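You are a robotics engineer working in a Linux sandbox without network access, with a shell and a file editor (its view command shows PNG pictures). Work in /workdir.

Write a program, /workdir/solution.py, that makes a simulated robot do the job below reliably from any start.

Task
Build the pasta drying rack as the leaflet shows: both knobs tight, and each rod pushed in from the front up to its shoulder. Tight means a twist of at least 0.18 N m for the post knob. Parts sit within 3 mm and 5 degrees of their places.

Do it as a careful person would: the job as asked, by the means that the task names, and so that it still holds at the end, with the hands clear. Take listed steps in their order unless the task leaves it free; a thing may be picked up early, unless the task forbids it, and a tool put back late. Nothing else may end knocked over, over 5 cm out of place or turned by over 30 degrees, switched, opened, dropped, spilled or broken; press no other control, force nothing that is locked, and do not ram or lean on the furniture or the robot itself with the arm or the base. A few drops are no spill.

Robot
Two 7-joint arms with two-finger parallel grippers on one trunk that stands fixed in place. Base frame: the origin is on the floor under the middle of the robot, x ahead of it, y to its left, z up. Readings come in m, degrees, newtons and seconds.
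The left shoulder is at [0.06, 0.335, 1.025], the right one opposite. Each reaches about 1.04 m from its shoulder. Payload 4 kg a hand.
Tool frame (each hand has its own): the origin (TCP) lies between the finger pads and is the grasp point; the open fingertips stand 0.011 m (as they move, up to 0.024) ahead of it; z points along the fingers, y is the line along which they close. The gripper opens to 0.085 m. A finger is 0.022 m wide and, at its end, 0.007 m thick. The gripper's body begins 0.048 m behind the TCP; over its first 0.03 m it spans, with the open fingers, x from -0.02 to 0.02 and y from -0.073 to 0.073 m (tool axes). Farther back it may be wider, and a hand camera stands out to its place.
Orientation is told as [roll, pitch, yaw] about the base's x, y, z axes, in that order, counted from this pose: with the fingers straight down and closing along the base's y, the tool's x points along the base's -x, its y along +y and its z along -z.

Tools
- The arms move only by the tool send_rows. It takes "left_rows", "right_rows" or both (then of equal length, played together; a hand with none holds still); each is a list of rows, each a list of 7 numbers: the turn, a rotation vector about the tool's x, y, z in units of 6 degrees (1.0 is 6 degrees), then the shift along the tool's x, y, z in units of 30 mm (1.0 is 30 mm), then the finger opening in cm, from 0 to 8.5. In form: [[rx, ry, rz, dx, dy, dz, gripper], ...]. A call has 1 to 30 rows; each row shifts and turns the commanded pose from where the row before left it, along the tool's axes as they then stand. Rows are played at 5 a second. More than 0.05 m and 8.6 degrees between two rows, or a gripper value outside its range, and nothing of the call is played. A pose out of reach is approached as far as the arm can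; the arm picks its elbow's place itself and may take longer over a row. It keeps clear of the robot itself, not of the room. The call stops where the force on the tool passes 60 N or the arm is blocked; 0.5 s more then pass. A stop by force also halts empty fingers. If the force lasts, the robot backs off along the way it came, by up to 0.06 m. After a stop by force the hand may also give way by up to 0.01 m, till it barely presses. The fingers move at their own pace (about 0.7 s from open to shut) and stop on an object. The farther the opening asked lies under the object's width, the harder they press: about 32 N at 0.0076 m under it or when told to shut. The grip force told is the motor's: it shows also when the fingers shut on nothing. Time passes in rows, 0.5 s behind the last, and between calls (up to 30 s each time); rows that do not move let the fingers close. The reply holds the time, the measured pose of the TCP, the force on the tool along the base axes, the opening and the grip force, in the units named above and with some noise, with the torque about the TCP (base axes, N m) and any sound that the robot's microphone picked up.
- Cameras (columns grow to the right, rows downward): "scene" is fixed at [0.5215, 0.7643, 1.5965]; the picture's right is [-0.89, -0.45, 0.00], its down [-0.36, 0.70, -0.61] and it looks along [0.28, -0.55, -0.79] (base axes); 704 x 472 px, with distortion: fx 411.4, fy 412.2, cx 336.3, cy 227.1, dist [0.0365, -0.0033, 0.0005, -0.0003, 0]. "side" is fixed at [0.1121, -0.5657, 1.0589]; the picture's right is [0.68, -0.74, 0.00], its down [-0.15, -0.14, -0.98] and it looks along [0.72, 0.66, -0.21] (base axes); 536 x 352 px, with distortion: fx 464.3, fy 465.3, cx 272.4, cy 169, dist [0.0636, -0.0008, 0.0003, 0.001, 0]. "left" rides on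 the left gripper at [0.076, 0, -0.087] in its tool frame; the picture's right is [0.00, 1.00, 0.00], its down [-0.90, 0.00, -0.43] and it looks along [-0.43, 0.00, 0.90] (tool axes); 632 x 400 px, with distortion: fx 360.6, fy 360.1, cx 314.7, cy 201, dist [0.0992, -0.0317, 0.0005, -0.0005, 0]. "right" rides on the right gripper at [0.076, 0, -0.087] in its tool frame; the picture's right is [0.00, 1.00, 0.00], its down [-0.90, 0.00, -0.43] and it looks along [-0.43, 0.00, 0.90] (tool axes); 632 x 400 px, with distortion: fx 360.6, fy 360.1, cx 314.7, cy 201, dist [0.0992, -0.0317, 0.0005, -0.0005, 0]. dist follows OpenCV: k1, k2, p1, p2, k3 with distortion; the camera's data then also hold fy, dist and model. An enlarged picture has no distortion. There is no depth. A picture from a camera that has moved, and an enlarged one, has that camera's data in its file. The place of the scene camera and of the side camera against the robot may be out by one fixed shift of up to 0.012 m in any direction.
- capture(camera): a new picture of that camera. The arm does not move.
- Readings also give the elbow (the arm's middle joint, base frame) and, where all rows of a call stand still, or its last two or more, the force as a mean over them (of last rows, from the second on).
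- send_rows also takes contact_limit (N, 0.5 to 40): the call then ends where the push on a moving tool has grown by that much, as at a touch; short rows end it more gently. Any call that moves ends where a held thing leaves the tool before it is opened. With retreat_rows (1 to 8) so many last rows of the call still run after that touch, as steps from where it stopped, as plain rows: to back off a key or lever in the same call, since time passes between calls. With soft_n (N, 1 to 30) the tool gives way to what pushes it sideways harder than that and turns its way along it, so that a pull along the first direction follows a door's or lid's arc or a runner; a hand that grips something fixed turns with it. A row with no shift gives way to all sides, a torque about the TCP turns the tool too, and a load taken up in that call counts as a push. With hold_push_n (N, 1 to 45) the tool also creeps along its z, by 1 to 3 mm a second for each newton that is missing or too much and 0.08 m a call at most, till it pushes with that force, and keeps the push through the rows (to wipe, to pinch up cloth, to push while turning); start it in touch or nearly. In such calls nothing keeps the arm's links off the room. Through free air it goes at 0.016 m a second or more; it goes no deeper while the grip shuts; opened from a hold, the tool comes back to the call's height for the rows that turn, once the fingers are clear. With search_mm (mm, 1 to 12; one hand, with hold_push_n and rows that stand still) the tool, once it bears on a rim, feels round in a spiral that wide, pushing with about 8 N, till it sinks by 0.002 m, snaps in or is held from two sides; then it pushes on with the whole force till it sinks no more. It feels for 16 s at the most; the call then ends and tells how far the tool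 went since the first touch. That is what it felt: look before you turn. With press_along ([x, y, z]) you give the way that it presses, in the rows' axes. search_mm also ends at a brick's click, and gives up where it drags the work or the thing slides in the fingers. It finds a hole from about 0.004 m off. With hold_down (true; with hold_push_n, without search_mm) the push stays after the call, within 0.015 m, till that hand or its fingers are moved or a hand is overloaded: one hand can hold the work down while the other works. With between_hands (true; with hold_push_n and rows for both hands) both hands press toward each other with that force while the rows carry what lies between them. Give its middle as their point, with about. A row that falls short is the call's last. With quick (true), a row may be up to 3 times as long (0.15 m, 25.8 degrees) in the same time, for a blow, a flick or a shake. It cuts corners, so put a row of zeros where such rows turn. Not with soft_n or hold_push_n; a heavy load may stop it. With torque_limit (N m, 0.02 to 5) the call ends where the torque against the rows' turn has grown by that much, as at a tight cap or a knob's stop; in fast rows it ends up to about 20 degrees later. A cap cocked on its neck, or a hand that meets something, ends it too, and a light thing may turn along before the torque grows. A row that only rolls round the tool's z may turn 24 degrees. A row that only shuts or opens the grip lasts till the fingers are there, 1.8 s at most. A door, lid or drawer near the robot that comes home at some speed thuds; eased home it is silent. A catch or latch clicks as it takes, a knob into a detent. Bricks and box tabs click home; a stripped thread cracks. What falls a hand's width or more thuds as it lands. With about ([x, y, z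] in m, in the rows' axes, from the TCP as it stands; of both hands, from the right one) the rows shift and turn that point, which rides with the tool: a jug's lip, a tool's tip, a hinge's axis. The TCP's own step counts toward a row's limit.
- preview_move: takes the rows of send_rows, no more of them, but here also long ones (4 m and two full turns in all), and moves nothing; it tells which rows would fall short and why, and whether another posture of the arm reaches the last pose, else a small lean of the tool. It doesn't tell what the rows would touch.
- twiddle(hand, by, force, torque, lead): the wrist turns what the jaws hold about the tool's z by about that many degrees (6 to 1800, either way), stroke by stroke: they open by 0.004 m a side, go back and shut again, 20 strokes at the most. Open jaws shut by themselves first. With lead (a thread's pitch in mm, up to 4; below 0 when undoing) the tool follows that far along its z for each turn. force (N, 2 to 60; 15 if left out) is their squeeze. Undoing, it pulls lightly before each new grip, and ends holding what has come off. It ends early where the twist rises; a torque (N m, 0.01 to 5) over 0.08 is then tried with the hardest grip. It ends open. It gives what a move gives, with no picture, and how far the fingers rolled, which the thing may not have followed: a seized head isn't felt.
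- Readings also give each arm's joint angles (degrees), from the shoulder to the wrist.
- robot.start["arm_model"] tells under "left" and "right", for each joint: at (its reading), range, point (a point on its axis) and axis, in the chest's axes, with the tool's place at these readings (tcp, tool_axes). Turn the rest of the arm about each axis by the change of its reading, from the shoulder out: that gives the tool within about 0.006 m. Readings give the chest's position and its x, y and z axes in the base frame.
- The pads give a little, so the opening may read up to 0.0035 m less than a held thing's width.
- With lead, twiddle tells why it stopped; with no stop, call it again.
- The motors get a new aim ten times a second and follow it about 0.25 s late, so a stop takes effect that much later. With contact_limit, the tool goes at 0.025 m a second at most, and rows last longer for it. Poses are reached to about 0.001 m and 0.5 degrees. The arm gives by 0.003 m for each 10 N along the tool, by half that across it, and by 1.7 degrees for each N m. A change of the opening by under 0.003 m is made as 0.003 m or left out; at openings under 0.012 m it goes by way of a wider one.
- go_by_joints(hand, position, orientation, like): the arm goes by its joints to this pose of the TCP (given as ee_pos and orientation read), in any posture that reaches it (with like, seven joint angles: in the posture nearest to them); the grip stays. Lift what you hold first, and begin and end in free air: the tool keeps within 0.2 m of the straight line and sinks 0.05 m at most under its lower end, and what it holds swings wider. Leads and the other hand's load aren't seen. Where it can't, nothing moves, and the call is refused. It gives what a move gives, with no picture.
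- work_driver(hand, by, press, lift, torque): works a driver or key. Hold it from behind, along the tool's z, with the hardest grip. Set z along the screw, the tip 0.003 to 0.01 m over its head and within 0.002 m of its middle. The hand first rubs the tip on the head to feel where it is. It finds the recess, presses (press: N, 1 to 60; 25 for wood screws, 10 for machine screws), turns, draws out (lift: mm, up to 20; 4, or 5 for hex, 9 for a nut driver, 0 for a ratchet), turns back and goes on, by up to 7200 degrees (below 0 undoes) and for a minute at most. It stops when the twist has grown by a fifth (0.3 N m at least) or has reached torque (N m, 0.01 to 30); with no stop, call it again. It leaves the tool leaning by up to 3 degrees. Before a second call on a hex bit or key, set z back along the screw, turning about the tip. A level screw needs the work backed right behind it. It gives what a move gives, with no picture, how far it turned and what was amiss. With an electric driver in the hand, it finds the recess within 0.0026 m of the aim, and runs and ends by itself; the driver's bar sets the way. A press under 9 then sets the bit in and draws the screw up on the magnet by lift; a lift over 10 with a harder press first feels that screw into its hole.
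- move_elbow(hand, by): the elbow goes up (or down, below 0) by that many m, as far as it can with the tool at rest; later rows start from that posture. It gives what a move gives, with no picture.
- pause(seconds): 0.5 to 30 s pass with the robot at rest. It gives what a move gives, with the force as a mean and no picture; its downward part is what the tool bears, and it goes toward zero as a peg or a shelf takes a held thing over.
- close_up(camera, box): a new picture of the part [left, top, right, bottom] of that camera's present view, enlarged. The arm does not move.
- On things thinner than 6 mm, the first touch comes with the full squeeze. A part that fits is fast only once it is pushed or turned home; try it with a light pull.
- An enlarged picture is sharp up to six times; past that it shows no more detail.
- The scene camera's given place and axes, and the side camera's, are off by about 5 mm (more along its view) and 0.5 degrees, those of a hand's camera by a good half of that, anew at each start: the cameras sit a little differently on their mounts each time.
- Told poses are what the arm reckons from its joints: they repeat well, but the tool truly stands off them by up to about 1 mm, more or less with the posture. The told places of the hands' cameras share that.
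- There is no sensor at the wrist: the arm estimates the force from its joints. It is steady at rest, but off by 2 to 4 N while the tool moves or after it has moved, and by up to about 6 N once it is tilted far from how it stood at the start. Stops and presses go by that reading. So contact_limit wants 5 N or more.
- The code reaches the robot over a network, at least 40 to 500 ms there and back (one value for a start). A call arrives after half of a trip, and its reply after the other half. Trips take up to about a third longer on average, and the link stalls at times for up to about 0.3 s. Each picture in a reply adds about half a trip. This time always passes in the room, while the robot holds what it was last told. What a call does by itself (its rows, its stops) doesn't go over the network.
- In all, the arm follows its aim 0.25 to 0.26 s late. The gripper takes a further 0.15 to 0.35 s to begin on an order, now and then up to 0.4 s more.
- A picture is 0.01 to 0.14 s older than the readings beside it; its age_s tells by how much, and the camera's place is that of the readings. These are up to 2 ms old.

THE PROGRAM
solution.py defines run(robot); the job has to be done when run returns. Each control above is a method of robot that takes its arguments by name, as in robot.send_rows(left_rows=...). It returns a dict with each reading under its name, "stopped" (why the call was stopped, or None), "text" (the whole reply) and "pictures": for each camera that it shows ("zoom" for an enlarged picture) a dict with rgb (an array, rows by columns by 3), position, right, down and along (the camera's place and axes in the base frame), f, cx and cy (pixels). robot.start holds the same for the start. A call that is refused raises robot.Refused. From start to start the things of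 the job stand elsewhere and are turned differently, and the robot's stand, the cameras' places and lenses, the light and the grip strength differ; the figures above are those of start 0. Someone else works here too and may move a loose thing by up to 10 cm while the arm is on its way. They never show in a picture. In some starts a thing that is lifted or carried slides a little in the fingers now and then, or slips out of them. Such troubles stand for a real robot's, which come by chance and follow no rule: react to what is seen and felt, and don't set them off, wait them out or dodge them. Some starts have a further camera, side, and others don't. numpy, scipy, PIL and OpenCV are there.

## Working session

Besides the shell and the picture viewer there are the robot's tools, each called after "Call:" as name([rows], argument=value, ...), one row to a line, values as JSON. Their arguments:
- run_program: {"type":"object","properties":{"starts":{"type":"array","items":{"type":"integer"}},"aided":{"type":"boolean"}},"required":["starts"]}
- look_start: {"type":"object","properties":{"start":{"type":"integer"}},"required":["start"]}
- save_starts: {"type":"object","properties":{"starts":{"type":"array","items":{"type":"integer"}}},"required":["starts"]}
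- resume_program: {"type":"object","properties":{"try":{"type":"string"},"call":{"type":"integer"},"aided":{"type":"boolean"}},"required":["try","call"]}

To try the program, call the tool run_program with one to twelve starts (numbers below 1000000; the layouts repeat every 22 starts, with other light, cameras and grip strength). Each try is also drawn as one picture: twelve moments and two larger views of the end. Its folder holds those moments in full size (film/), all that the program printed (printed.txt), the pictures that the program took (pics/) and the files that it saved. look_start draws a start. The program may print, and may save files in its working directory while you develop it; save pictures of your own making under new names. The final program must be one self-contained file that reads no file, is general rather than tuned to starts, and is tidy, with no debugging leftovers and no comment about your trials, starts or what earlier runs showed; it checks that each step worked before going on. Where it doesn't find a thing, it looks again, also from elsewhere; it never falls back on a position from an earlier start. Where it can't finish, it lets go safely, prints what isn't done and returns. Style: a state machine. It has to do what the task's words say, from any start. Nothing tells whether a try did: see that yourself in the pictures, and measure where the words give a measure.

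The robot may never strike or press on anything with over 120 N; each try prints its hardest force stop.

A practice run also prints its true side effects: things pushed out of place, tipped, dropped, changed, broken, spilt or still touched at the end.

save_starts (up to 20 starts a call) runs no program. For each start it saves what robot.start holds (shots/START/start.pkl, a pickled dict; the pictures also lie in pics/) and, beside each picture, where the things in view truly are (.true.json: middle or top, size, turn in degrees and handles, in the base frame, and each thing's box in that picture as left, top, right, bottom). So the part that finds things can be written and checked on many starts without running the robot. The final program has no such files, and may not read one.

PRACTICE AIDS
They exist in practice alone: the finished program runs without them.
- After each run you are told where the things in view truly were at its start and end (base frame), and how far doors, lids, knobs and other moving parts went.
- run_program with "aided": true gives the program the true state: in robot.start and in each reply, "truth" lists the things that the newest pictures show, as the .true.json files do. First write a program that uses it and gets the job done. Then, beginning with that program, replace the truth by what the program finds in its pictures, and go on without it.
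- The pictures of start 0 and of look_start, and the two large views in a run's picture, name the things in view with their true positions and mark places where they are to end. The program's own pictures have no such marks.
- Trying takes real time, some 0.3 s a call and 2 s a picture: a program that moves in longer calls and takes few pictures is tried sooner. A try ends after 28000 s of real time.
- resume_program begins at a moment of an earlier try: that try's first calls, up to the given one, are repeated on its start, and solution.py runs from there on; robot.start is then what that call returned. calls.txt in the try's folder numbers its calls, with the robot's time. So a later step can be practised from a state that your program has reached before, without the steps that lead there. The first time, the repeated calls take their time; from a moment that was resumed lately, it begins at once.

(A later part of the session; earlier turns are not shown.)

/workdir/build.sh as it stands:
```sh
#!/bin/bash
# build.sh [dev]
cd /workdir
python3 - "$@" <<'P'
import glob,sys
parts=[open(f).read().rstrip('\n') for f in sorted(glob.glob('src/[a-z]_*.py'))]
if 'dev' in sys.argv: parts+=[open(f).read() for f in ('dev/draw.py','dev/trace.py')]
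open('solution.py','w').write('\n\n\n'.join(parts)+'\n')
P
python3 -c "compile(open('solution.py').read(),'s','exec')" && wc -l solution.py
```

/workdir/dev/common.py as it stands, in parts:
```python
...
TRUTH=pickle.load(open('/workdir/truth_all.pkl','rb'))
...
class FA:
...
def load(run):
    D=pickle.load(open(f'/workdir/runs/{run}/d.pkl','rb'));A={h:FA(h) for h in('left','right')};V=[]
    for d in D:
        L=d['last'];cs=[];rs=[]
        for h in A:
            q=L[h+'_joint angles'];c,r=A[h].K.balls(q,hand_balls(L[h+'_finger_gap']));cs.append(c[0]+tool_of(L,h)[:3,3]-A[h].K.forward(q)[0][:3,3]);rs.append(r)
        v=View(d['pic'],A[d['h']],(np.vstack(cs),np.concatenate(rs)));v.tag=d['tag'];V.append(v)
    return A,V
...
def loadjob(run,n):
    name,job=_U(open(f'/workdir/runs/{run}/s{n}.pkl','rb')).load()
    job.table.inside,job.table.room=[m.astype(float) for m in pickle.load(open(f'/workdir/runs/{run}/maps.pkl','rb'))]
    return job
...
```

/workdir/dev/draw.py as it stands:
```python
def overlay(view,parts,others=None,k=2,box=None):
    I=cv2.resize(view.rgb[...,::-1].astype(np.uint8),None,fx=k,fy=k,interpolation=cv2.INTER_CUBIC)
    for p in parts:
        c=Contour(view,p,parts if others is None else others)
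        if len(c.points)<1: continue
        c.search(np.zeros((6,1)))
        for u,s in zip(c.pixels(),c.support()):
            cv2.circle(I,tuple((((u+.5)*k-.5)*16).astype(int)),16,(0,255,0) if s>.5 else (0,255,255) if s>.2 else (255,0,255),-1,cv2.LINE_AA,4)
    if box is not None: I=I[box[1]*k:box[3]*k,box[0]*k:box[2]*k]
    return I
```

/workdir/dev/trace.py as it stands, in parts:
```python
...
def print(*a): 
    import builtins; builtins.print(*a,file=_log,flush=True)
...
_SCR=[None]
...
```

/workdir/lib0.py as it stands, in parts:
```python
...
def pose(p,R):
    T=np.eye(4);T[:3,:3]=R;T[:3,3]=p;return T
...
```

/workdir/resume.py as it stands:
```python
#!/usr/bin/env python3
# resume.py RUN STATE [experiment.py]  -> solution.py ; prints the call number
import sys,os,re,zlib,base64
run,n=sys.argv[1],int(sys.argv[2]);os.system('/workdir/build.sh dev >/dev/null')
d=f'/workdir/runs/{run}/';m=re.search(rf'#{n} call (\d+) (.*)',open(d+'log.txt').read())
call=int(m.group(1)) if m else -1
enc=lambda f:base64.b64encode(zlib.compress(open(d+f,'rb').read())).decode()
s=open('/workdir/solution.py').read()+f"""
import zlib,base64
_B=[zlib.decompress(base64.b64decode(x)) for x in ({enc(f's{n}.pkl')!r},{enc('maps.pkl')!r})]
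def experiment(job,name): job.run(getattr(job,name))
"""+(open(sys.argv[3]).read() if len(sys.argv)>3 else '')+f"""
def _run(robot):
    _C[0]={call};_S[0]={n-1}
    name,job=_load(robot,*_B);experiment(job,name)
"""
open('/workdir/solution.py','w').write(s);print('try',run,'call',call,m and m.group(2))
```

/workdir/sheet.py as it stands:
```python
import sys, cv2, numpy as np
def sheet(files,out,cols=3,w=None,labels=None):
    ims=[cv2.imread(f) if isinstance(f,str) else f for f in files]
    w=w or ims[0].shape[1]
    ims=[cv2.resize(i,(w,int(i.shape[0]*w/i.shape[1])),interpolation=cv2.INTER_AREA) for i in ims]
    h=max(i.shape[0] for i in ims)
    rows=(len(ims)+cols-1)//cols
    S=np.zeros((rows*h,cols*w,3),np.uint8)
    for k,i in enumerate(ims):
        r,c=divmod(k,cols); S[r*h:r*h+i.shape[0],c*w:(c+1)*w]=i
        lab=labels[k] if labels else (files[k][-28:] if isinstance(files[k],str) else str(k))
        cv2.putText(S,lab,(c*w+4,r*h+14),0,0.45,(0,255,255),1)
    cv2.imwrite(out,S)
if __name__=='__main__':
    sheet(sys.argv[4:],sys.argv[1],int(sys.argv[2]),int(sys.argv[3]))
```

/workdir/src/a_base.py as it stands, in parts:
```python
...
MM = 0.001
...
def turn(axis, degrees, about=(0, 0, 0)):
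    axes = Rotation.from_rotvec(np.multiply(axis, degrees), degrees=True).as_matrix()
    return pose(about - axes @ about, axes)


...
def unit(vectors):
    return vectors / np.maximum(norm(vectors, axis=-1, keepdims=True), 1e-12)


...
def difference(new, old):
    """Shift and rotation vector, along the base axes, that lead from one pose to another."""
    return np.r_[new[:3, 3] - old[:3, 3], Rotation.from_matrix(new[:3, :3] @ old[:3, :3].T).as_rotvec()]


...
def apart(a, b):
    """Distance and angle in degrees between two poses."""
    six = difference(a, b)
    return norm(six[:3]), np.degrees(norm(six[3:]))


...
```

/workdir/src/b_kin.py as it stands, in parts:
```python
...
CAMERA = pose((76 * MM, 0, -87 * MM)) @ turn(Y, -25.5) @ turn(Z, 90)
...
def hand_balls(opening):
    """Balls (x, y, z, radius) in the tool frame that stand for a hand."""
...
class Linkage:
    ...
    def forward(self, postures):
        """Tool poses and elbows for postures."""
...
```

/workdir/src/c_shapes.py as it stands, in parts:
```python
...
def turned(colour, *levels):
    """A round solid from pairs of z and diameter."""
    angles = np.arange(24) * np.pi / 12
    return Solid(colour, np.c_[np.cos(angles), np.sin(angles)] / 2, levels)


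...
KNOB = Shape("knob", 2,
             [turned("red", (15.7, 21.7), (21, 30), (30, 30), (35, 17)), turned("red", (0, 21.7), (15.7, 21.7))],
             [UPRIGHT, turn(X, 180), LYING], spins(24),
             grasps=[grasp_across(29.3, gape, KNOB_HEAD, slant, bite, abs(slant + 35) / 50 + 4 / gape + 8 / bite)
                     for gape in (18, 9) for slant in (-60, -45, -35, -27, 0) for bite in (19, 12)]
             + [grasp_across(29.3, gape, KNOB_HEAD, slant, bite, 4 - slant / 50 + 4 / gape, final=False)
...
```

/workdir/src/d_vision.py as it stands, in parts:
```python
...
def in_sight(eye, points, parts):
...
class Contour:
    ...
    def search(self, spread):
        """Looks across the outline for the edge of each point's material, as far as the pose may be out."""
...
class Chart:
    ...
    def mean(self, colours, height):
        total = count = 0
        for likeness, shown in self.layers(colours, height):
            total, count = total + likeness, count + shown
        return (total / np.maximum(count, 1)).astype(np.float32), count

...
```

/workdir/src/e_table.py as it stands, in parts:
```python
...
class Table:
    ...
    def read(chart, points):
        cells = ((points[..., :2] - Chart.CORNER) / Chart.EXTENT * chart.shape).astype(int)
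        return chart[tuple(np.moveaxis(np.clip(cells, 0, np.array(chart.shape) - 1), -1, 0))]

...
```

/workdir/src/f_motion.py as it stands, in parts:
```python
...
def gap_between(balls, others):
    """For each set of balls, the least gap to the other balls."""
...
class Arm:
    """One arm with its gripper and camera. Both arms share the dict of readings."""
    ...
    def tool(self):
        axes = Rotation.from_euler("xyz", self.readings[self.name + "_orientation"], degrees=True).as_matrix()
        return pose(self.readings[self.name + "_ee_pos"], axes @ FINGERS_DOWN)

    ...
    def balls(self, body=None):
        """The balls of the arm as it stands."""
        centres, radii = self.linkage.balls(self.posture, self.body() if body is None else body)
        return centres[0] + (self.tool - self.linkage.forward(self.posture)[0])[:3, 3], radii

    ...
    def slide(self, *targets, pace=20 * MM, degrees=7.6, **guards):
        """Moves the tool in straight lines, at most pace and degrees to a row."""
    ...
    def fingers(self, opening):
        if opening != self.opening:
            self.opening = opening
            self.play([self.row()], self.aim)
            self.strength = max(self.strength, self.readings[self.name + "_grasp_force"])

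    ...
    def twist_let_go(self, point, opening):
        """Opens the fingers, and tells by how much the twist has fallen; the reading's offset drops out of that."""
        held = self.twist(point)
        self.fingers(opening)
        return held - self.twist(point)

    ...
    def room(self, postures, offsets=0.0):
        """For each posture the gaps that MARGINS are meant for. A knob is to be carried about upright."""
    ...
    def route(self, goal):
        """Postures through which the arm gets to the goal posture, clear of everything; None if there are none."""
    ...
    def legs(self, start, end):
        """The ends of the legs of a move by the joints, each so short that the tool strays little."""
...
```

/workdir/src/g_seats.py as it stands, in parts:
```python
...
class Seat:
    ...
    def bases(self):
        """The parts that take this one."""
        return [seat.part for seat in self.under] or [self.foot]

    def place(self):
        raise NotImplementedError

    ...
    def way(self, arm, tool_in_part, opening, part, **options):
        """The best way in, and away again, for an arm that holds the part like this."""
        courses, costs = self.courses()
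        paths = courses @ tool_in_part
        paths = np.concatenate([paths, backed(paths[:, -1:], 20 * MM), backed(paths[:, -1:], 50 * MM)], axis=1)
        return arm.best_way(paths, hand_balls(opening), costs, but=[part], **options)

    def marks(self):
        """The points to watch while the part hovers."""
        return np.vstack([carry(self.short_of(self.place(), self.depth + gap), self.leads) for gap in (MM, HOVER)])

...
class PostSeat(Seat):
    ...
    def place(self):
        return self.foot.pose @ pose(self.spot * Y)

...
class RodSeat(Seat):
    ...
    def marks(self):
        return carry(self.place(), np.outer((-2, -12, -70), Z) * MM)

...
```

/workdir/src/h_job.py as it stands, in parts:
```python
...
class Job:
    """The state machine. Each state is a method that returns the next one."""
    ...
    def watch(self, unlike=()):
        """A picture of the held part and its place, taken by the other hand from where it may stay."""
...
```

```bash
cd /workdir && grep -h -i "thud\|crack\|sound\|heard" runs/*/log.txt runs/*/printed.txt | cut -c1-200 | sort | uniq -c | head -5; grep -n "tighten left knob" -A2 runs/035_start58/log.txt | cut -c1-140; grep "take " runs/035_start58/log.txt | sed -n 7,9p; python3 - <<'E'
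import json,glob
t=json.load(open(glob.glob('/workdir/shots/0/pics/*scene*.true.json')[0]))
t=t if isinstance(t,list) else t.get('things',t)
print([o for o in t if 'knob' in o['name']][0])
E
```

```text
      1     ! left send_rows ['heard: thud'] [-2.5, -0.5, -1.9]
      1     ! right send_rows ['heard: thud', 'stops so far: 1, the hardest at 67 N'] [-1.3, -0.3, -0.5]
      1     ! right send_rows ['heard: thud', 'stops so far: 1, the hardest at 67 N'] [0.6, 0.1, -0.9]
171:[1239s cpu 52] #53 call 680 == tighten left knob
172-    begin left cost 2.86 idx 43 [ -3.  58. -73.  64. 108.  82. -84.] [ 820.8  191.6 1072.1]
173-    screwed (900,) None [ 48.3  51.8  51.1  71.6   1.6  27.7 -51. ]
--
177:[1344s cpu 52] #55 call 726 == tighten left knob
178-    begin left cost 2.86 idx 43 [ -3.  58. -73.  64. 108.  82. -84.] [ 820.5  191.5 1072.2]
179-    screwed (np.float64(822.9063473425708),) None [ 51.4  53.3  58.1  73.5 -10.3  26.8 -42.2]
--
183:[1477s cpu 53] #57 call 792 == tighten left knob
184-    begin left cost 2.86 idx 43 [ -3.  58. -73.  64. 108.  82. -84.] [ 820.5  191.6 1072.3]
185-    screwed (500.0,) None [ 46.8  49.3  46.   73.2  11.8  26.9 -58.2]
--
189:[1562s cpu 53] #59 call 836 == tighten left knob
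190-    begin left cost 2.86 idx 43 [ -3.  58. -73.  64. 108.  82. -84.] [ 820.4  191.5 1072.3]
191-    screwed (500.0,) None [ 46.6  49.1  45.8  72.9  11.7  27.3 -57.8]
--
195:[1644s cpu 54] #61 call 878 == tighten left knob
196-    begin left cost 2.86 idx 43 [ -3.  58. -73.  64. 108.  82. -84.] [ 820.5  191.6 1072.3]
197-    screwed (500.0,) None [-25.7  70.4 -71.6  41.5  16.2  62.5  64. ]
    take right cost 4.20 at [ 6.1  0.  29.8] z [-8.2  0.  -5.7] open 47
    take left cost 4.15 at [ 6.1  0.  29.8] z [-8.2  0.  -5.7] open 47
    take left cost 1.70 at [ 16.1   0.  -75.9] z [-9.4  0.   3.4] open 27
{'name': 'post knob', 'centre': [0.704, 0.153, 0.757], 'size': [0.03, 0.029, 0.035], 'yaw': -125.0, 'tilt': 0, 'foot_top_z': [0.74, 0.775], 'box': [380, 228, 392, 243]}
```

```bash
cd /workdir && cat > dev/exp.py <<'E'
def experiment(job,name):
    def screw(self,degrees):
        arm, seat, knob = self.arm, self.seat, self.seat.part
        arc = seat.ARCS[self.way.index // len(KNOB.symmetries)];print('arc',arc)
        start, axis = arm.aim, knob.pose[:3, 3]
        squeezed = self.grasp.width - np.interp(max(arm.strength, arm.other.strength), (36, 38, 45), (12, 7.6, 5)) * MM
        stroke = [turn(Z, -share * arc, axis) @ start for share in np.linspace(0, 1, int(np.ceil(arc / 7.5)) + 1)]
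        def yaw():
            T=arm.robot.capture(camera='scene')['truth']
            return [(o['name'][-4:],o['yaw']) for o in T if o['name'] in('post knob','rack post') and norm(np.array(o['centre'][:2])-axis[:2])<.02]
        def back():
            arm.fingers(self.grasp.opening);a=apart(arm.aim,start)[1]
            arm.slide(*[turn(Z,-x,axis)@start for x in np.linspace(a,0,int(a/7)+2)[1:]])
        print(yaw())
        for op,lims in ((self.grasp.opening,(.15,.15,.2,.2,.25,.25,.3,.3,.4)),(squeezed,(.25,.3,.3,.4,.4,.5,.5,.6,.6,.7,.8)),(0.,(.5,.6,.7,.8))):
            for lim in lims:
                arm.fingers(op);f=arm.readings[arm.name+'_grasp_force'];g=arm.gap
                went=arm.slide(*stroke[1:],torque_limit=lim);a=apart(arm.aim,start)[1]
                print(f'open {op*1e3:.0f} gap {g*1e3:.1f} F {f} lim {lim} stopped {not went} at {a:.0f} drop {arm.twist_let_go(axis,self.grasp.opening):.2f}')
                back()
            print(yaw())
        raise SystemExit
    _SCR[0]=[]
    Job.screw=screw
    try: job.run(getattr(job,name))
    except SystemExit: pass
E
./resume.py 035_start58 61 dev/exp.py
```

```text
try 035_start58 call 878 == tighten left knob
```

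Call:
resume_program(try="035_start58", call=878, aided=true)

```text
start 58: the program ran to its end; ended at 1903 s after 133 calls; force stops 0; side effects: none; picture: runs/036_start58/film.png
truly, at the start (base frame, m): pasta rack foot middle [0.848, 0.056, 0.755], turned -82.0 degrees; rack post middle [0.745, 0.371, 0.752], turned -92.0 degrees; rack post middle [0.684, 0.443, 0.752], turned -91.0 degrees; cross beam middle [0.744, 0.296, 0.754], turned 0.0 degrees; drying rod middle [0.703, -0.221, 0.764], turned -127.0 degrees; drying rod middle [0.681, -0.25, 0.764], turned -127.0 degrees; drying rod middle [0.659, -0.278, 0.764], turned -127.0 degrees; drying rod middle [0.637, -0.307, 0.764], turned -127.0 degrees; drying rod middle [0.615, -0.335, 0.764], turned -127.0 degrees; drying rod middle [0.593, -0.364, 0.764], turned -127.0 degrees; post knob middle [0.575, 0.213, 0.757], turned 112.0 degrees; post knob middle [0.721, 0.137, 0.757], turned -105.0 degrees; rod rest middle [0.645, -0.289, 0.752], turned -127.0 degrees
truly, at the end (base frame, m): pasta rack foot middle [0.848, 0.056, 0.755], turned -82.0 degrees; rack post middle [0.868, -0.082, 0.873], turned -84.0 degrees; rack post middle [0.827, 0.195, 0.873], turned -85.0 degrees; cross beam middle [0.847, 0.056, 0.974], turned -81.0 degrees; drying rod middle [0.703, -0.221, 0.764], turned -127.0 degrees; drying rod middle [0.681, -0.25, 0.764], turned -127.0 degrees; drying rod middle [0.659, -0.278, 0.764], turned -127.0 degrees; drying rod middle [0.637, -0.307, 0.764], turned -127.0 degrees; drying rod middle [0.615, -0.335, 0.764], turned -127.0 degrees; drying rod middle [0.593, -0.364, 0.764], turned -127.0 degrees; post knob middle [0.827, 0.195, 1.005], turned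 -51.0 degrees; post knob middle [0.868, -0.082, 1.005], turned -153.0 degrees; leaflet middle [1.065, 0.116, 0.873], turned -92.0 degrees
```

```bash
cd /workdir && cut -c1-140 runs/036_start58/log.txt | tail -32
```

```text
[1683s cpu 1] #61 call 878 == tighten left knob
    begin left cost 2.86 idx 43 [ -3.  58. -73.  64. 108.  82. -84.] [ 820.5  191.6 1072.3]
arc 90
[('post', -85.0), ('knob', -39.0)]
open 47 gap 46.7 F 0.0 lim 0.15 stopped True at 1 drop -0.02
open 47 gap 46.7 F 0.0 lim 0.15 stopped False at 90 drop -0.00
open 47 gap 46.7 F 0.1 lim 0.2 stopped True at 31 drop -0.01
open 47 gap 46.7 F 0.0 lim 0.2 stopped True at 20 drop -0.03
open 47 gap 46.7 F 0.1 lim 0.25 stopped False at 90 drop 0.01
open 47 gap 46.7 F 0.1 lim 0.25 stopped True at 21 drop 0.01
open 47 gap 46.7 F 0.1 lim 0.3 stopped True at 18 drop 0.00
open 47 gap 46.7 F 0.1 lim 0.3 stopped False at 90 drop -0.01
open 47 gap 46.7 F 0.0 lim 0.4 stopped False at 90 drop -0.03
[('post', -85.0), ('knob', -39.0)]
open 23 gap 29.6 F 21.8 lim 0.25 stopped True at 9 drop -0.34
open 23 gap 29.6 F 21.6 lim 0.3 stopped True at 12 drop -0.06
open 23 gap 29.6 F 22.1 lim 0.3 stopped True at 18 drop -0.00
open 23 gap 29.6 F 23.8 lim 0.4 stopped True at 42 drop -0.09
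open 23 gap 29.6 F 21.6 lim 0.4 stopped False at 90 drop 0.21
open 23 gap 29.6 F 21.4 lim 0.5 stopped False at 90 drop 0.11
open 23 gap 29.6 F 22.2 lim 0.5 stopped True at 15 drop -0.21
open 23 gap 29.6 F 22.2 lim 0.6 stopped True at 15 drop -0.20
open 23 gap 29.6 F 22.2 lim 0.6 stopped False at 90 drop 0.24
open 23 gap 29.6 F 21.6 lim 0.7 stopped False at 90 drop 0.11
open 23 gap 29.6 F 21.3 lim 0.8 stopped False at 90 drop 0.10
[('post', -85.0), ('knob', -43.0)]
open 0 gap 29.6 F 40.6 lim 0.5 stopped True at 19 drop -0.09
open 0 gap 29.6 F 40.9 lim 0.6 stopped True at 26 drop -0.12
open 0 gap 29.3 F 40.9 lim 0.7 stopped True at 23 drop -0.22
open 0 gap 29.3 F 40.4 lim 0.8 stopped True at 27 drop -0.01
[('post', -85.0), ('knob', -51.0)]
```

```bash
cd /workdir && cat > /tmp/t2.py <<'E'
exec(open('dev/common.py').read())
import re
END={'035_start58':[(.827,.195,56),(.868,-.082,-156)],'035_start66':[(.925,.001,-162),(.885,.278,-60)],'035_start40':[(.851,.32,85),(.842,.04,-136)],'035_start23':[(.89,.256,-50),(.741,.019,146)],'035_start35':[(.851,.178,-22),(.791,-.096,-141)],'035_start43':[(.811,-.003,137)],'033_start25':[(.746,.266,-169),(.777,-.013,127)],'033_start36':[(.868,-.082,-145)],'033_start37':[(.797,.248,21)],'033_start26':[(.796,.054,124)]}
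for run,ends in END.items():
    s=open(f'runs/{run}/log.txt').read();L=int(run.split('start')[1])%22
    for side in('left','right'):
        b=re.search(rf'#(\d+) call \d+ == bring {side} knob',s);r=re.search(rf'#(\d+) call (\d+) == release {side} knob',s)
        if not r: continue
        i=re.search(rf'#{int(r.group(1))-1} call (\d+)',s)
        A=loadjob(run,int(b.group(1))).arm.load.pose;J=loadjob(run,int(r.group(1)));B=J.arm.load.pose
        e=[e for e in ends if norm(B[:2,3]-e[:2])<.02]
        if not e: continue
        o=min((o for o in TRUTH[L] if o['name']=='post knob'),key=lambda o:norm(o['centre'][:2]-A[:2,3]))
        d=np.degrees(difference(B,A)[5])
        print(run,side,'turned mod 360:',round((o['yaw']+d-e[0][2]+180)%360-180),'calls in insert',int(r.group(2))-int(i.group(1)),'arc',J.seat.ARCS[J.way.index//24])
E
python3 /tmp/t2.py
```

```text
035_start58 left turned mod 360: 19 calls in insert 6 arc 90
035_start58 right turned mod 360: 28 calls in insert 6 arc 60
035_start66 left turned mod 360: 22 calls in insert 18 arc 90
035_start66 right turned mod 360: 30 calls in insert 6 arc 40
035_start40 left turned mod 360: 36 calls in insert 6 arc 90
035_start40 right turned mod 360: 23 calls in insert 6 arc 60
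035_start23 left turned mod 360: 21 calls in insert 6 arc 60
035_start23 right turned mod 360: 26 calls in insert 6 arc 90
035_start35 left turned mod 360: 23 calls in insert 10 arc 60
035_start35 right turned mod 360: 44 calls in insert 6 arc 90
035_start43 right turned mod 360: 22 calls in insert 26 arc 60
033_start25 left turned mod 360: 28 calls in insert 6 arc 120
033_start25 right turned mod 360: 32 calls in insert 6 arc 90
033_start36 right turned mod 360: 18 calls in insert 6 arc 60
033_start37 left turned mod 360: 16 calls in insert 6 arc 90
033_start26 left turned mod 360: 32 calls in insert 6 arc 60
```

```bash
cd /workdir
cp /tmp/t2.py dev/turned.py; cat > /tmp/t3.py <<'E'
exec(open('dev/common.py').read())
K={h:FA(h).K for h in('left','right')};R=[]
for f in sorted(glob.glob('runs/03[235]*/legs.pkl')):
    h=open(f,'rb')
    while 1:
        try:r=pickle.load(h);r['f']=f[5:-9];R.append(r)
        except EOFError:break
F=[]
for r in R:
    T=K[r['h']].forward(np.linspace(r['a'],r['b'],30))[0];p=T[:,:3,3];z=np.degrees(np.arcsin(T[:,2,2]))
    up=T[0,2,:3];tip=np.degrees(np.arccos(np.clip(T[:,2,:3]@up,-1,1)))
    F.append([z[0],z.max(),z[-1],tip.max(),tip[-1],norm(p-np.linspace(p[0],p[-1],30),axis=1).max()*1e3,(p[[0,-1],2].min()-p[:,2].min())*1e3,r['g'].min()*1e3,r['ga']*1e3,np.abs(r['a']-r['b']).max()])
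F=np.array(F);ok=np.array([r['ok'] for r in R]);print(len(R),(~ok).sum())
np.set_printoptions(precision=0)
print('z0 zmax z1 tipmax tip1 stray sink armgap finger dq')
seen=set()
for r,f in zip(R,F):
    k=(r['f'],*(np.array(r['b'])/8).round())
    if not r['ok'] and k not in seen: seen.add(k);print(r['f'],r['h'][0],f)
print('accepted, steepest:')
for f in F[ok][np.argsort(-F[ok,1])[:14]]: print(f)
print('accepted with load, most tipped:')
m=ok&(F[:,8]<33)
for f in F[m][np.argsort(-F[m,3])[:6]]: print(f)
print('gaps',np.sort(F[ok,7])[:20])
E
python3 /tmp/t3.py
```

```text
2769 28
z0 zmax z1 tipmax tip1 stray sink armgap finger dq
032_start27 r [-23.   8.   8.  40.  40.  33.   3.  89.  85.  33.]
033_start25 r [  3.   3. -42.  49.  49.  54.   0.  21.  85.  64.]
033_start25 r [ -0.  -0. -17.  21.  19.  94.   0.  50.  85.  43.]
033_start25 r [ -0.  -0. -16.  16.  16.  29.   0.  58.  85.  29.]
033_start25 l [-90. -55. -55.  35.  35.  26.   0. 644.  30.  29.]
033_start26 l [-80. -28. -28.  70.  70.  79.   0. 584.  24.  67.]
033_start37 r [-46. -46. -63.  72.  71.  28.   0. 300.  30. 215.]
035_start23 r [-10.   8.   8.  28.  28.  51.   0. 227.  28.  54.]
035_start23 r [-17. -12. -28.  30.  30.  53.   0. 142.  14.  40.]
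035_start23 r [-21. -16. -28.  28.  28.  46.   0. 175.  14.  42.]
035_start35 r [-23.   7.   7.  31.  31.  52.   0. 103.  85.  65.]
035_start35 r [-37.   7.   7.  76.  76.  74.  17.  25.  44.  79.]
035_start35 l [-49.   0.   0.  63.  63.  76.   0.  34.  85.  42.]
035_start35 r [-70. -65. -65.   8.   8.   7.   0. 512.  14.  24.]
035_start35 l [-16.   7.   7.  26.  26.  46.   0.  42.  85.  55.]
035_start43 l [-90. -35. -35.  55.  55.  41.   2. 492.  24.  72.]
035_start43 l [-10. -10. -24.  24.  24.  27.   0. 427.  29.  30.]
035_start43 l [-10. -10. -63.  54.  54.  66.   0. 292.  29.  65.]
035_start58 l [ -4.   9.   9.  14.  14.  39.   0. 266.  24.  52.]
035_start66 r [ 2.  6.  6. 14. 14. 15.  0. 32. 85. 31.]
accepted, steepest:
[ 2. 12.  3. 48. 48. 60.  0. 51. 85. 84.]
[ 3. 12. 12. 10. 10.  3.  0. 36. 85. 10.]
[  0.  11.  11.  12.  12.  14.   0. 349.  28.  25.]
[11. 11. -0. 61. 61. 67.  0. 70. 85. 60.]
[ 11.  11.  -0.  12.  12.   4.   0. 343.  28.  26.]
[  9.  11. -16.  25.  25.  78.   0. 471.  85.  64.]
[ 2. 11.  2. 10.  0. 73.  0. 39. 85. 59.]
[  4.  11.  11.   7.   7.  28.   0. 172.  85.  32.]
[  3.  11.  11.  20.  20.  11.   0. 126.  85.  20.]
[ 11.  11. -24.  40.  40.  57.   0.  83.  85.  54.]
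[ 11.  11. -35.  49.  49.  56.   0. 589.  85.  34.]
[ 11.  11. -20.  31.  31.  44.   0. 153.  85.  55.]
[ 5. 11.  2. 59. 59. 56.  0. 27. 85. 51.]
[-10.  11.   8.  43.  43.  54.   0.  44.  85. 101.]
accepted with load, most tipped:
[  0.   0. -50. 142.  90.  67.   5. 153.  27. 234.]
[-50.   0.   0.  91.  91.  67.   7. 393.  14.  38.]
[  0.   0. -50.  91.  91.  73.   6.  41.  27.  50.]
[-50.   0.   0.  90.  90.  68.   5. 157.  14.  40.]
[-50.   0.   0.  90.  90.  67.   6. 357.  14.  38.]
[-50.   0.   0.  90.  90.  67.   5. 321.  14.  39.]
gaps [16. 21. 22. 24. 24. 24. 25. 25. 25. 25. 25. 25. 25. 26. 26. 26. 26. 26. 26. 27.]
```

```bash
cd /workdir && awk '/#53 call/,/#74 call/' runs/035_start23/log.txt | cut -c1-140 | grep -v "gap 0\|fit\|glance\|recover\|refused:"; cat > /tmp/t4.py <<'E'
exec(open('dev/common.py').read())
job=loadjob('035_start23',56);a=job.arm
np.set_printoptions(precision=0)
Q=np.linspace(a.posture,[32,66,-56,57,-67,-43,24],6)
print(a.room(Q)*1000);print(a.linkage.forward(Q)[0][:,:3,3]*1000);print(a.other.tool[:3,3],a.other.posture)
E
python3 /tmp/t4.py
```

```text
[1328s cpu 51] #53 call 638 == pick rod 1
    begin right cost 0.36 idx 0 [ 19.  46.   0.  76.   9.  38. -22.] [ 704.4 -144.4  855.3]
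    home rod 1 False [-92.8 437.2  34.8]
    take right cost 1.62 at [ 16.1   0.  -27.9] z [-9.4  0.   3.4] open 27
    load42 0.86 [-0.3  0.9  1.1] [-0.  -0.5  0.1]
[1347s cpu 52] #54 call 648 == bring rod 1
    begin right cost 0.84 idx 4 [ 32.  66. -56.  57. -67. -43.  24.] [675.  327.3 984. ]
    REFUSED gaps [216.2 142.7] 142 [ 25.  47. -29.  68. -28.  -5.   0.] [ 32.  66. -56.  57. -67. -43.  24.]
[1361s cpu 52] #56 call 653 == bring rod 1
    begin right cost 0.69 idx 4 [ 32.  66. -56.  57. -67. -43.  24.] [675.  327.3 984. ]
    REFUSED gaps [216.2 142.7] 142 [ 25.  47. -29.  68. -28.  -5.   0.] [ 32.  66. -56.  57. -67. -43.  24.]
[1361s cpu 52] #58 call 654 == bring rod 1
    begin right cost 1.03 idx 4 [ 32.  66. -56.  57. -67. -43.  24.] [675.  327.3 984. ]
    REFUSED gaps [216.2 142.7] 142 [ 25.  47. -29.  68. -28.  -5.   0.] [ 32.  66. -56.  57. -67. -43.  24.]
    begin right cost 0.88 idx 0 [ 50.  61. -11.  48.  30.  62. -66.] [561.9 200.9 834.8]
[1408s cpu 55] #60 call 682 == pick rod 1
    begin left cost 0.67 idx 0 [ 19.  32.   0. 109.  18.  20. -35.] [561.6 201.6 843.9]
    home rod 1 False [209.3 281.2  31.5]
    take left cost 1.94 at [ 21.1   0.  -29.7] z [-9.4  0.   3.4] open 27
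    load46 0.86 [-1.7  0.2  4.5] [ 0.1 -0.9 -0.2]
[1425s cpu 56] #61 call 691 == bring rod 1
    begin left cost 0.96 idx 4 [ 23.  33.  -0. 109.  97.  49. -57.] [669.5 322.  987.7]
[1430s cpu 56] #62 call 692 == line_up rod 1
    load47 0.84 [-0.3 -0.5 -0.3] [ 0.  1. -0.]
[1451s cpu 57] #63 call 703 == insert rod 1
[1469s cpu 58] #64 call 720 == release rod 1
[1472s cpu 58] #65 call 722 == verify rod 1
    home rod 1 True [1.3 0.9 2.9]
[1472s cpu 58] #66 call 724 == pick rod 2
    begin right cost 0.34 idx 0 [ 15.  45.   0.  79.   7.  37. -17.] [ 706.5 -181.9  855.4]
    home rod 2 False [-114.6  428.5   34.9]
    take right cost 1.42 at [ 16.1   0.  -27.9] z [-9.4  0.   3.4] open 27
    load55 0.85 [-1.6  0.8  1.3] [-0.  -0.7  0. ]
[1490s cpu 59] #67 call 734 == bring rod 2
    begin right cost 0.65 idx 4 [ 31.  59. -47.  69. -66. -40.  12.] [655.1 292.7 983.4]
    REFUSED gaps [274.2 174.7] 175 [ 22.  43. -25.  75. -24.  -4.  -8.] [ 31.  59. -47.  69. -66. -40.  12.]
[1501s cpu 59] #69 call 739 == bring rod 2
    begin right cost 0.52 idx 4 [ 31.  59. -47.  69. -66. -40.  12.] [655.1 292.7 983.4]
    REFUSED gaps [274.2 174.7] 175 [ 22.  43. -25.  75. -24.  -4.  -8.] [ 31.  59. -47.  69. -66. -40.  12.]
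[1501s cpu 59] #71 call 740 == bring rod 2
    begin right cost 0.79 idx 4 [ 31.  59. -47.  69. -66. -40.  12.] [655.1 292.7 983.4]
    REFUSED gaps [274.2 174.7] 175 [ 22.  43. -25.  75. -24.  -4.  -8.] [ 31.  59. -47.  69. -66. -40.  12.]
    begin right cost 0.17 idx 0 [ 38.  50. -13.  74.  24.  39. -31.] [568.9 127.1 835.3]
[1552s cpu 62] #73 call 769 == pick rod 2
    begin left cost 0.57 idx 0 [ 42.  40.  15.  94.  13.  37. -70.] [568.8 126.7 844. ]
    home rod 2 False [174.8 286.   58.9]
    take left cost 2.16 at [ 21.1   0.  -29.7] z [-9.4  0.   3.4] open 21
    load59 0.83 [-1.   0.4  5.2] [ 0.  -1.  -0.1]
[1570s cpu 62] #74 call 778 == bring rod 2
[[133. 400. 216. 252. 501.]
 [134. 389. 188. 249. 439.]
 [129. 376. 172. 252. 422.]
 [ 89. 363. 158. 249. 458.]
 [ 38. 350. 148. 243. 545.]
 [ 34. 337. 145. 222. 672.]]
[[ 708.  254. 1114.]
 [ 706.  286. 1117.]
 [ 706.  307. 1106.]
 [ 705.  318. 1081.]
 [ 697.  323. 1041.]
 [ 679.  324.  988.]]
[0. 0. 1.] [-22.  10.   0.  85.  -6.  72.  24.]
```

```bash
cd /workdir && awk '/#38 call/,/#106 call/' runs/035_start43/log.txt | cut -c1-140 | grep -v "gap 0\|fit\|glance\|== recover\|== line_up\|== bring\|no place" | head -60
```

```text
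[1056s cpu 59] #38 call 537 == verify right knob
[1056s cpu 59] #39 call 539 == tighten right knob
    begin left cost 2.80 idx 66 [ 24.  49. -25.  45.  52.  57. -51.] [ 805.2   -3.3 1073.7]
    screwed (500.0,) None [  1.8  56.9 -33.9  42.9  -3.8  51.4  48.5]
    twists [38.6N] 14 14 11 17 28 13 27
[1144s cpu 59] #40 call 584 == verify right knob
    home right knob True [-0.4  1.1  0.2]
[1144s cpu 60] #41 call 586 == pick left knob
    begin left cost 0.46 idx 11 [  6.  40. -16. 119. -22. -26.  25.] [638.8 169.5 846.1]
    take left cost 3.57 at [ 5.   0.  30.5] z [-7.1  0.  -7.1] open 47
    begin left cost 2.66 idx 45 [ 24.  49.  12.  42.  32.  69. -69.] [ 808.2  273.3 1073.6]
    begin left cost 2.28 idx 45 [ 24.  49.  12.  42.  32.  69. -69.] [ 808.2  273.3 1073.6]
    begin left cost 2.55 idx 45 [ 24.  49.  12.  42.  32.  69. -69.] [ 808.2  273.3 1073.6]
    begin left cost 0.23 idx 6 [-20.  59. -24.  72. -29.  61. 113.] [650.  205.  841.1]
[1242s cpu 65] #51 call 629 == pick left knob
    begin left cost 0.50 idx 11 [ -0.  38. -16. 121. -13. -24.  20.] [637.3 203.8 853. ]
    take left cost 4.17 at [12.   0.  37.5] z [-7.1  0.  -7.1] open 47
    begin left cost 3.24 idx 44 [  5.  42. -28.  59.  61.  63. -71.] [ 801.4  270.9 1080.6]
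    begin left cost 3.04 idx 69 [ 16.  49. -12.  42.  52.  75. -75.] [ 803.3  268.4 1080.6]
    begin left cost 3.38 idx 45 [ 13.  50. -24.  42.  62.  79. -78.] [ 803.3  268.4 1080.6]
    begin left cost 0.23 idx 6 [-21.  58. -24.  71. -28.  62. 112.] [650.  212.  848.1]
[1331s cpu 69] #61 call 668 == pick left knob
    begin left cost 0.93 idx 18 [  37.   70.   21.   41.   19.   92. -119.] [648.8 194.9 846.2]
    take left cost 4.27 at [ 5.   0.  30.5] z [-7.1  0.  -7.1] open 47
    begin left cost 3.60 idx 67 [  4.  36. -15.  68.  44.  43. -52.] [ 807.   275.6 1073.6]
    begin left cost 2.38 idx 45 [ 24.  49.  12.  42.  32.  69. -69.] [ 808.2  273.3 1073.6]
    begin left cost 3.56 idx 44 [  5.  43. -27.  59.  61.  62. -71.] [ 807.4  274.4 1073.6]
    begin left cost 1.03 idx 13 [ 17.  42. -15. 111. -73. -39.  43.] [645.2 198.7 841.1]
[1442s cpu 75] #71 call 717 == pick left knob
    begin left cost 0.78 idx 16 [  32.   59.  -12.   76.   67.   77. -135.] [647.3 196.3 845.4]
    take left cost 4.87 at [ 6.1  0.  29.8] z [-8.2  0.  -5.7] open 47
    begin left cost 3.77 idx 44 [-11.  56. -75.  70. 108.  84. -87.] [ 806.5  273.8 1072.9]
    begin left cost 3.20 idx 45 [  0.  60. -70.  54. 110.  95. -90.] [ 807.4  272.5 1072.9]
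    begin left cost 3.68 idx 66 [-32.  53. -80.  85. 101.  54. -67.] [ 805.7  276.9 1072.9]
    begin left cost 0.98 idx 16 [ 21.  64. -34.  75. -98. -91.  41.] [647.  194.7 840.4]
[1562s cpu 80] #81 call 767 == pick left knob
    begin left cost 0.48 idx 10 [  3.  39.   0. 116.  49. -26. -26.] [645.  203.1 846.1]
    take left cost 4.76 at [ 5.   0.  30.5] z [-7.1  0.  -7.1] open 47
    begin left cost 3.80 idx 45 [ 24.  49.  12.  42.  32.  69. -69.] [ 808.2  273.3 1073.6]
    begin left cost 3.12 idx 68 [ 17.  41.   0.  59.  40.  54. -63.] [ 807.4  274.4 1073.6]
    begin left cost 2.89 idx 68 [ 17.  41.   0.  59.  40.  54. -63.] [ 807.4  274.4 1073.6]
    begin left cost 0.53 idx 8 [  2.  47.  14.  99.  99. -51. -49.] [647.5 204.3 841.1]
    REFUSED gaps [427.2 494.8] 427 [ 36.   7.   4.  87.  53.  10. -57.] [ 20.  27.   9.  93.  76. -20. -53.]
left knob: go_by_joints was refused: it found no way there; nothing moved
    begin left cost 3.31 idx 45 [ 24.  49.  12.  42.  32.  69. -69.] [ 808.2  273.3 1073.6]
    begin left cost 2.83 idx 44 [  5.  43. -27.  59.  61.  62. -71.] [ 807.4  274.4 1073.6]
    begin left cost 0.19 idx 12 [ 20.  40.  -0. 117. -36. -24.  19.] [645.  200.  841.1]
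left knob: the knob has slipped out of the left hand
    adopted []
    adopted [('knob', array([659.8,  19.8, 753.5]))]
[1681s cpu 89] #99 call 819 == pick left knob
    begin left cost 1.89 idx 0 [ 24.  62. -11.  41.  10.  78. 145.] [652.   19.7 841.7]
    take left cost 5.83 at [10.9  0.  25.5] z [-10.   0.   0.] open 38
    begin left cost 3.24 idx 22 [ 30.  67.  -0.  45. -90. -89.  68.] [ 806.2  267.4 1068.6]
    begin left cost 3.45 idx 70 [ 30.  67.  -0.  45. -90. -89.  68.] [ 806.2  267.4 1068.6]
[1726s cpu 90] #105 call 837 == finish left knob
    ! left send_rows ['stopped in row 11 (left hand): the force on the tool changed by as much as was asked; the commanded pose now l'] [-2.
    ! left send_rows ['heard: thud'] [-2.5, -0.5, -1.9]
Not done: left knob, rod 1, rod 2, rod 3, rod 4, rod 5, rod 6.
```

```bash
cd /workdir && cat > /tmp/t5.py <<'E'
exec(open('dev/common.py').read())
job=loadjob('035_start43',43);a=job.arm;o=a.other
np.set_printoptions(precision=0)
print(o.posture,o.tool[:3,3]*1000,o.room([o.posture])*1000)
def tr(s,tool,insist=True,posture=None): print('travel',posture,s.route(posture) is not None);raise NoWay
Arm.travel=tr
w0=Arm.ways
def ways(s,*x,**k):
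    n=0
    for w in w0(s,*x,**k): n+=1;yield w
    print('ways',n)
Arm.ways=ways
try: job.watch()
except Trouble as t: print(t)
for p in job.table.parts: print(p.shape.name,p.fitted,p.middle*1000,end=';')
im=np.hstack([np.clip(job.table.room*2000,0,255),np.clip(job.table.inside*1000+60,0,255)]).astype('u1');cv2.imwrite('/tmp/a.jpg',im[::-1,::-1])
job=loadjob('035_start43',105);a=job.arm;print();print(a.load.pose*1000,a.tool*1000)
E
python3 /tmp/t5.py; tail -12 runs/035_start43/calls.txt; grep -n "load\|slipped" runs/035_start43/log.txt | tail -5
```

```text
[-21.  10.   1.  85.  -6.  71.  24.] [ 498. -474. 1115.] [[  65.  300.  477. 1000. 1175.]]
ways 53
the other hand finds no place to watch from
foot False [812. 136. 756.];rod rest False [ 635. -172.  753.];beam True [811. 137. 974.];post True [810.  -2. 874.];knob True [ 811.   -3. 1005.];rod False [ 656. -221.  764.];rod False [ 667. -255.  764.];rod False [ 646. -186.  764.];rod False [ 637. -153.  763.];rod False [ 624. -118.  764.];rod False [613. -84. 764.];post True [812. 276. 874.];knob False [ 812.  277. 1061.];
[[-502.  865.    5.  812.]
 [-865. -502.   -2.  277.]
 [   0.   -5. 1000. 1042.]
 [   0.    0.    0. 1000.]] [[   5.  865.  502.  806.]
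 [  -2. -502.  865.  268.]
 [1000.   -5.   -0. 1068.]
 [   0.    0.    0. 1000.]]
832 1717.1 s go_by_joints
833 1720.1 s go_by_joints
834 1722.1 s go_by_joints
835 1724.5 s go_by_joints
836 1726.5 s go_by_joints
837 1730.5 s send_rows
838 1731.8 s send_rows
839 1734.2 s send_rows
840 1736.5 s go_by_joints
841 1740.2 s go_by_joints
842 1743.8 s go_by_joints
843 1747.7 s go_by_joints
71:    load20 0.78 [-75.6   0.1  30.8] [ 0.1 -1.   0.2]
76:    load21 0.87 [-0.5  0.7  0.9] [-0.3  0.3 -0.3]
82:    load22 0.90 [-0.3 -0.   0.7] [ 0.1  0.2 -0.1]
133:    load44 0.71 [-0.1  0.5  0.6] [-0.   1.4 -0. ]
289:left knob: the knob has slipped out of the left hand
```

View /tmp/a.jpg

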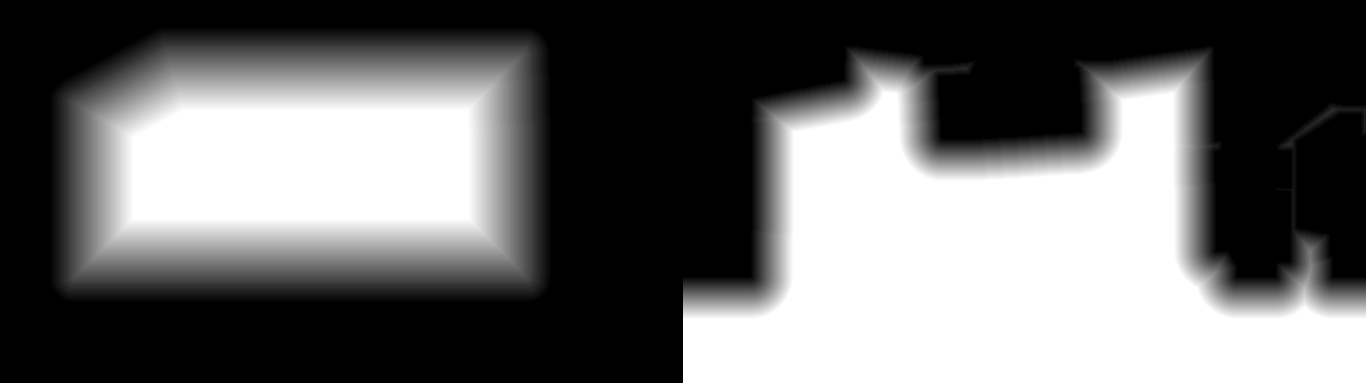

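```bash
cd /workdir && cat > /tmp/t5.py <<'E'
exec(open('dev/common.py').read())
job=loadjob('035_start43',43);a=job.arm;o=a.other
np.set_printoptions(precision=0)
w0=Arm.ways;P=job.seat.marks();B=a.balls(hand_balls(a.gap));bl=[p for p in job.table.parts if p not in [a.load]+job.seat.bases()];S=set()
def ways(s,*x,**k):
    for w in w0(s,*x,**k):
        eye=(w.path[0]@CAMERA)[:3,3];d=P.mean(0)-eye;key=tuple((eye*50).round())
        if key not in S: S.add(key);print('az %.0f el %.0f d %.0f'%(np.degrees(np.arctan2(d[1],d[0])),np.degrees(np.arcsin(-unit(d)[2])),norm(d)*1e3),'hand gap',gap_between((np.linspace(P,eye,30)[3:].reshape(1,-1,3),np.zeros(1)),B)*1e3,in_sight(eye,P,bl),round(w.cost,1))
        yield w
Arm.ways=ways
try: job.watch()
except Trouble as t: print(t)
print(a.tool[:3,2]*100,job.seat.ARCS[job.way.index//24])
E
python3 /tmp/t5.py | awk 'NR<=12||NR>40'; grep -n "def in_sight" -A12 src/d_vision.py
```

```text
az 30 el 16 d 201 hand gap [42.] [False  True] 0.6
az 15 el 16 d 201 hand gap [40.] [False  True] 0.7
az 45 el 16 d 262 hand gap [46.] [False  True] 1.2
az 0 el 16 d 201 hand gap [39.] [False  True] 1.2
az 30 el 16 d 262 hand gap [44.] [False  True] 1.3
az 15 el 16 d 262 hand gap [42.] [False  True] 1.4
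az 55 el 10 d 262 hand gap [48.] [False  True] 1.5
az 35 el 10 d 262 hand gap [48.] [False  True] 1.5
az 70 el 10 d 262 hand gap [45.] [False  True] 1.5
az 51 el 19 d 262 hand gap [45.] [False  True] 1.5
az 60 el 28 d 262 hand gap [32.] [False  True] 1.5
az 50 el 10 d 262 hand gap [48.] [False  True] 1.5
az 65 el 10 d 342 hand gap [50.] [False  True] 2.4
az 66 el 19 d 342 hand gap [45.] [False  True] 2.4
az 24 el 19 d 342 hand gap [45.] [False  True] 2.5
az 25 el 10 d 342 hand gap [50.] [False  True] 2.5
az 6 el 19 d 342 hand gap [41.] [False  True] 2.5
az 5 el 10 d 342 hand gap [46.] [False  True] 2.5
az 10 el 10 d 342 hand gap [47.] [False  True] 2.6
az -9 el 19 d 342 hand gap [37.] [False  True] 2.6
az 9 el 19 d 342 hand gap [42.] [False  True] 2.6
az 51 el 30 d 342 hand gap [19.] [False  True] 2.6
az -10 el 10 d 342 hand gap [42.] [False  True] 2.7
az 66 el 30 d 342 hand gap [34.] [False  True] 2.7
az 75 el 43 d 342 hand gap [18.] [False  True] 2.9
the other hand finds no place to watch from
[ 50.  50. -71.] 90
78:def in_sight(eye, points, parts):
79-    clear = np.ones(len(points), bool)
80-    for part in parts:
81-        back = inv(part.pose)
82-        local_eye, local = carry(back, eye), carry(back, points)
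83-        for solid in part.shape.solids:
84-            clear &= solid.entry(local_eye, local) > 1
85-    return clear
86-
87-
88-def sample(image, pixels):
89-    return cv2.remap(image, pixels.astype(np.float32), None, cv2.INTER_LINEAR, borderMode=cv2.BORDER_REPLICATE)
90-
```

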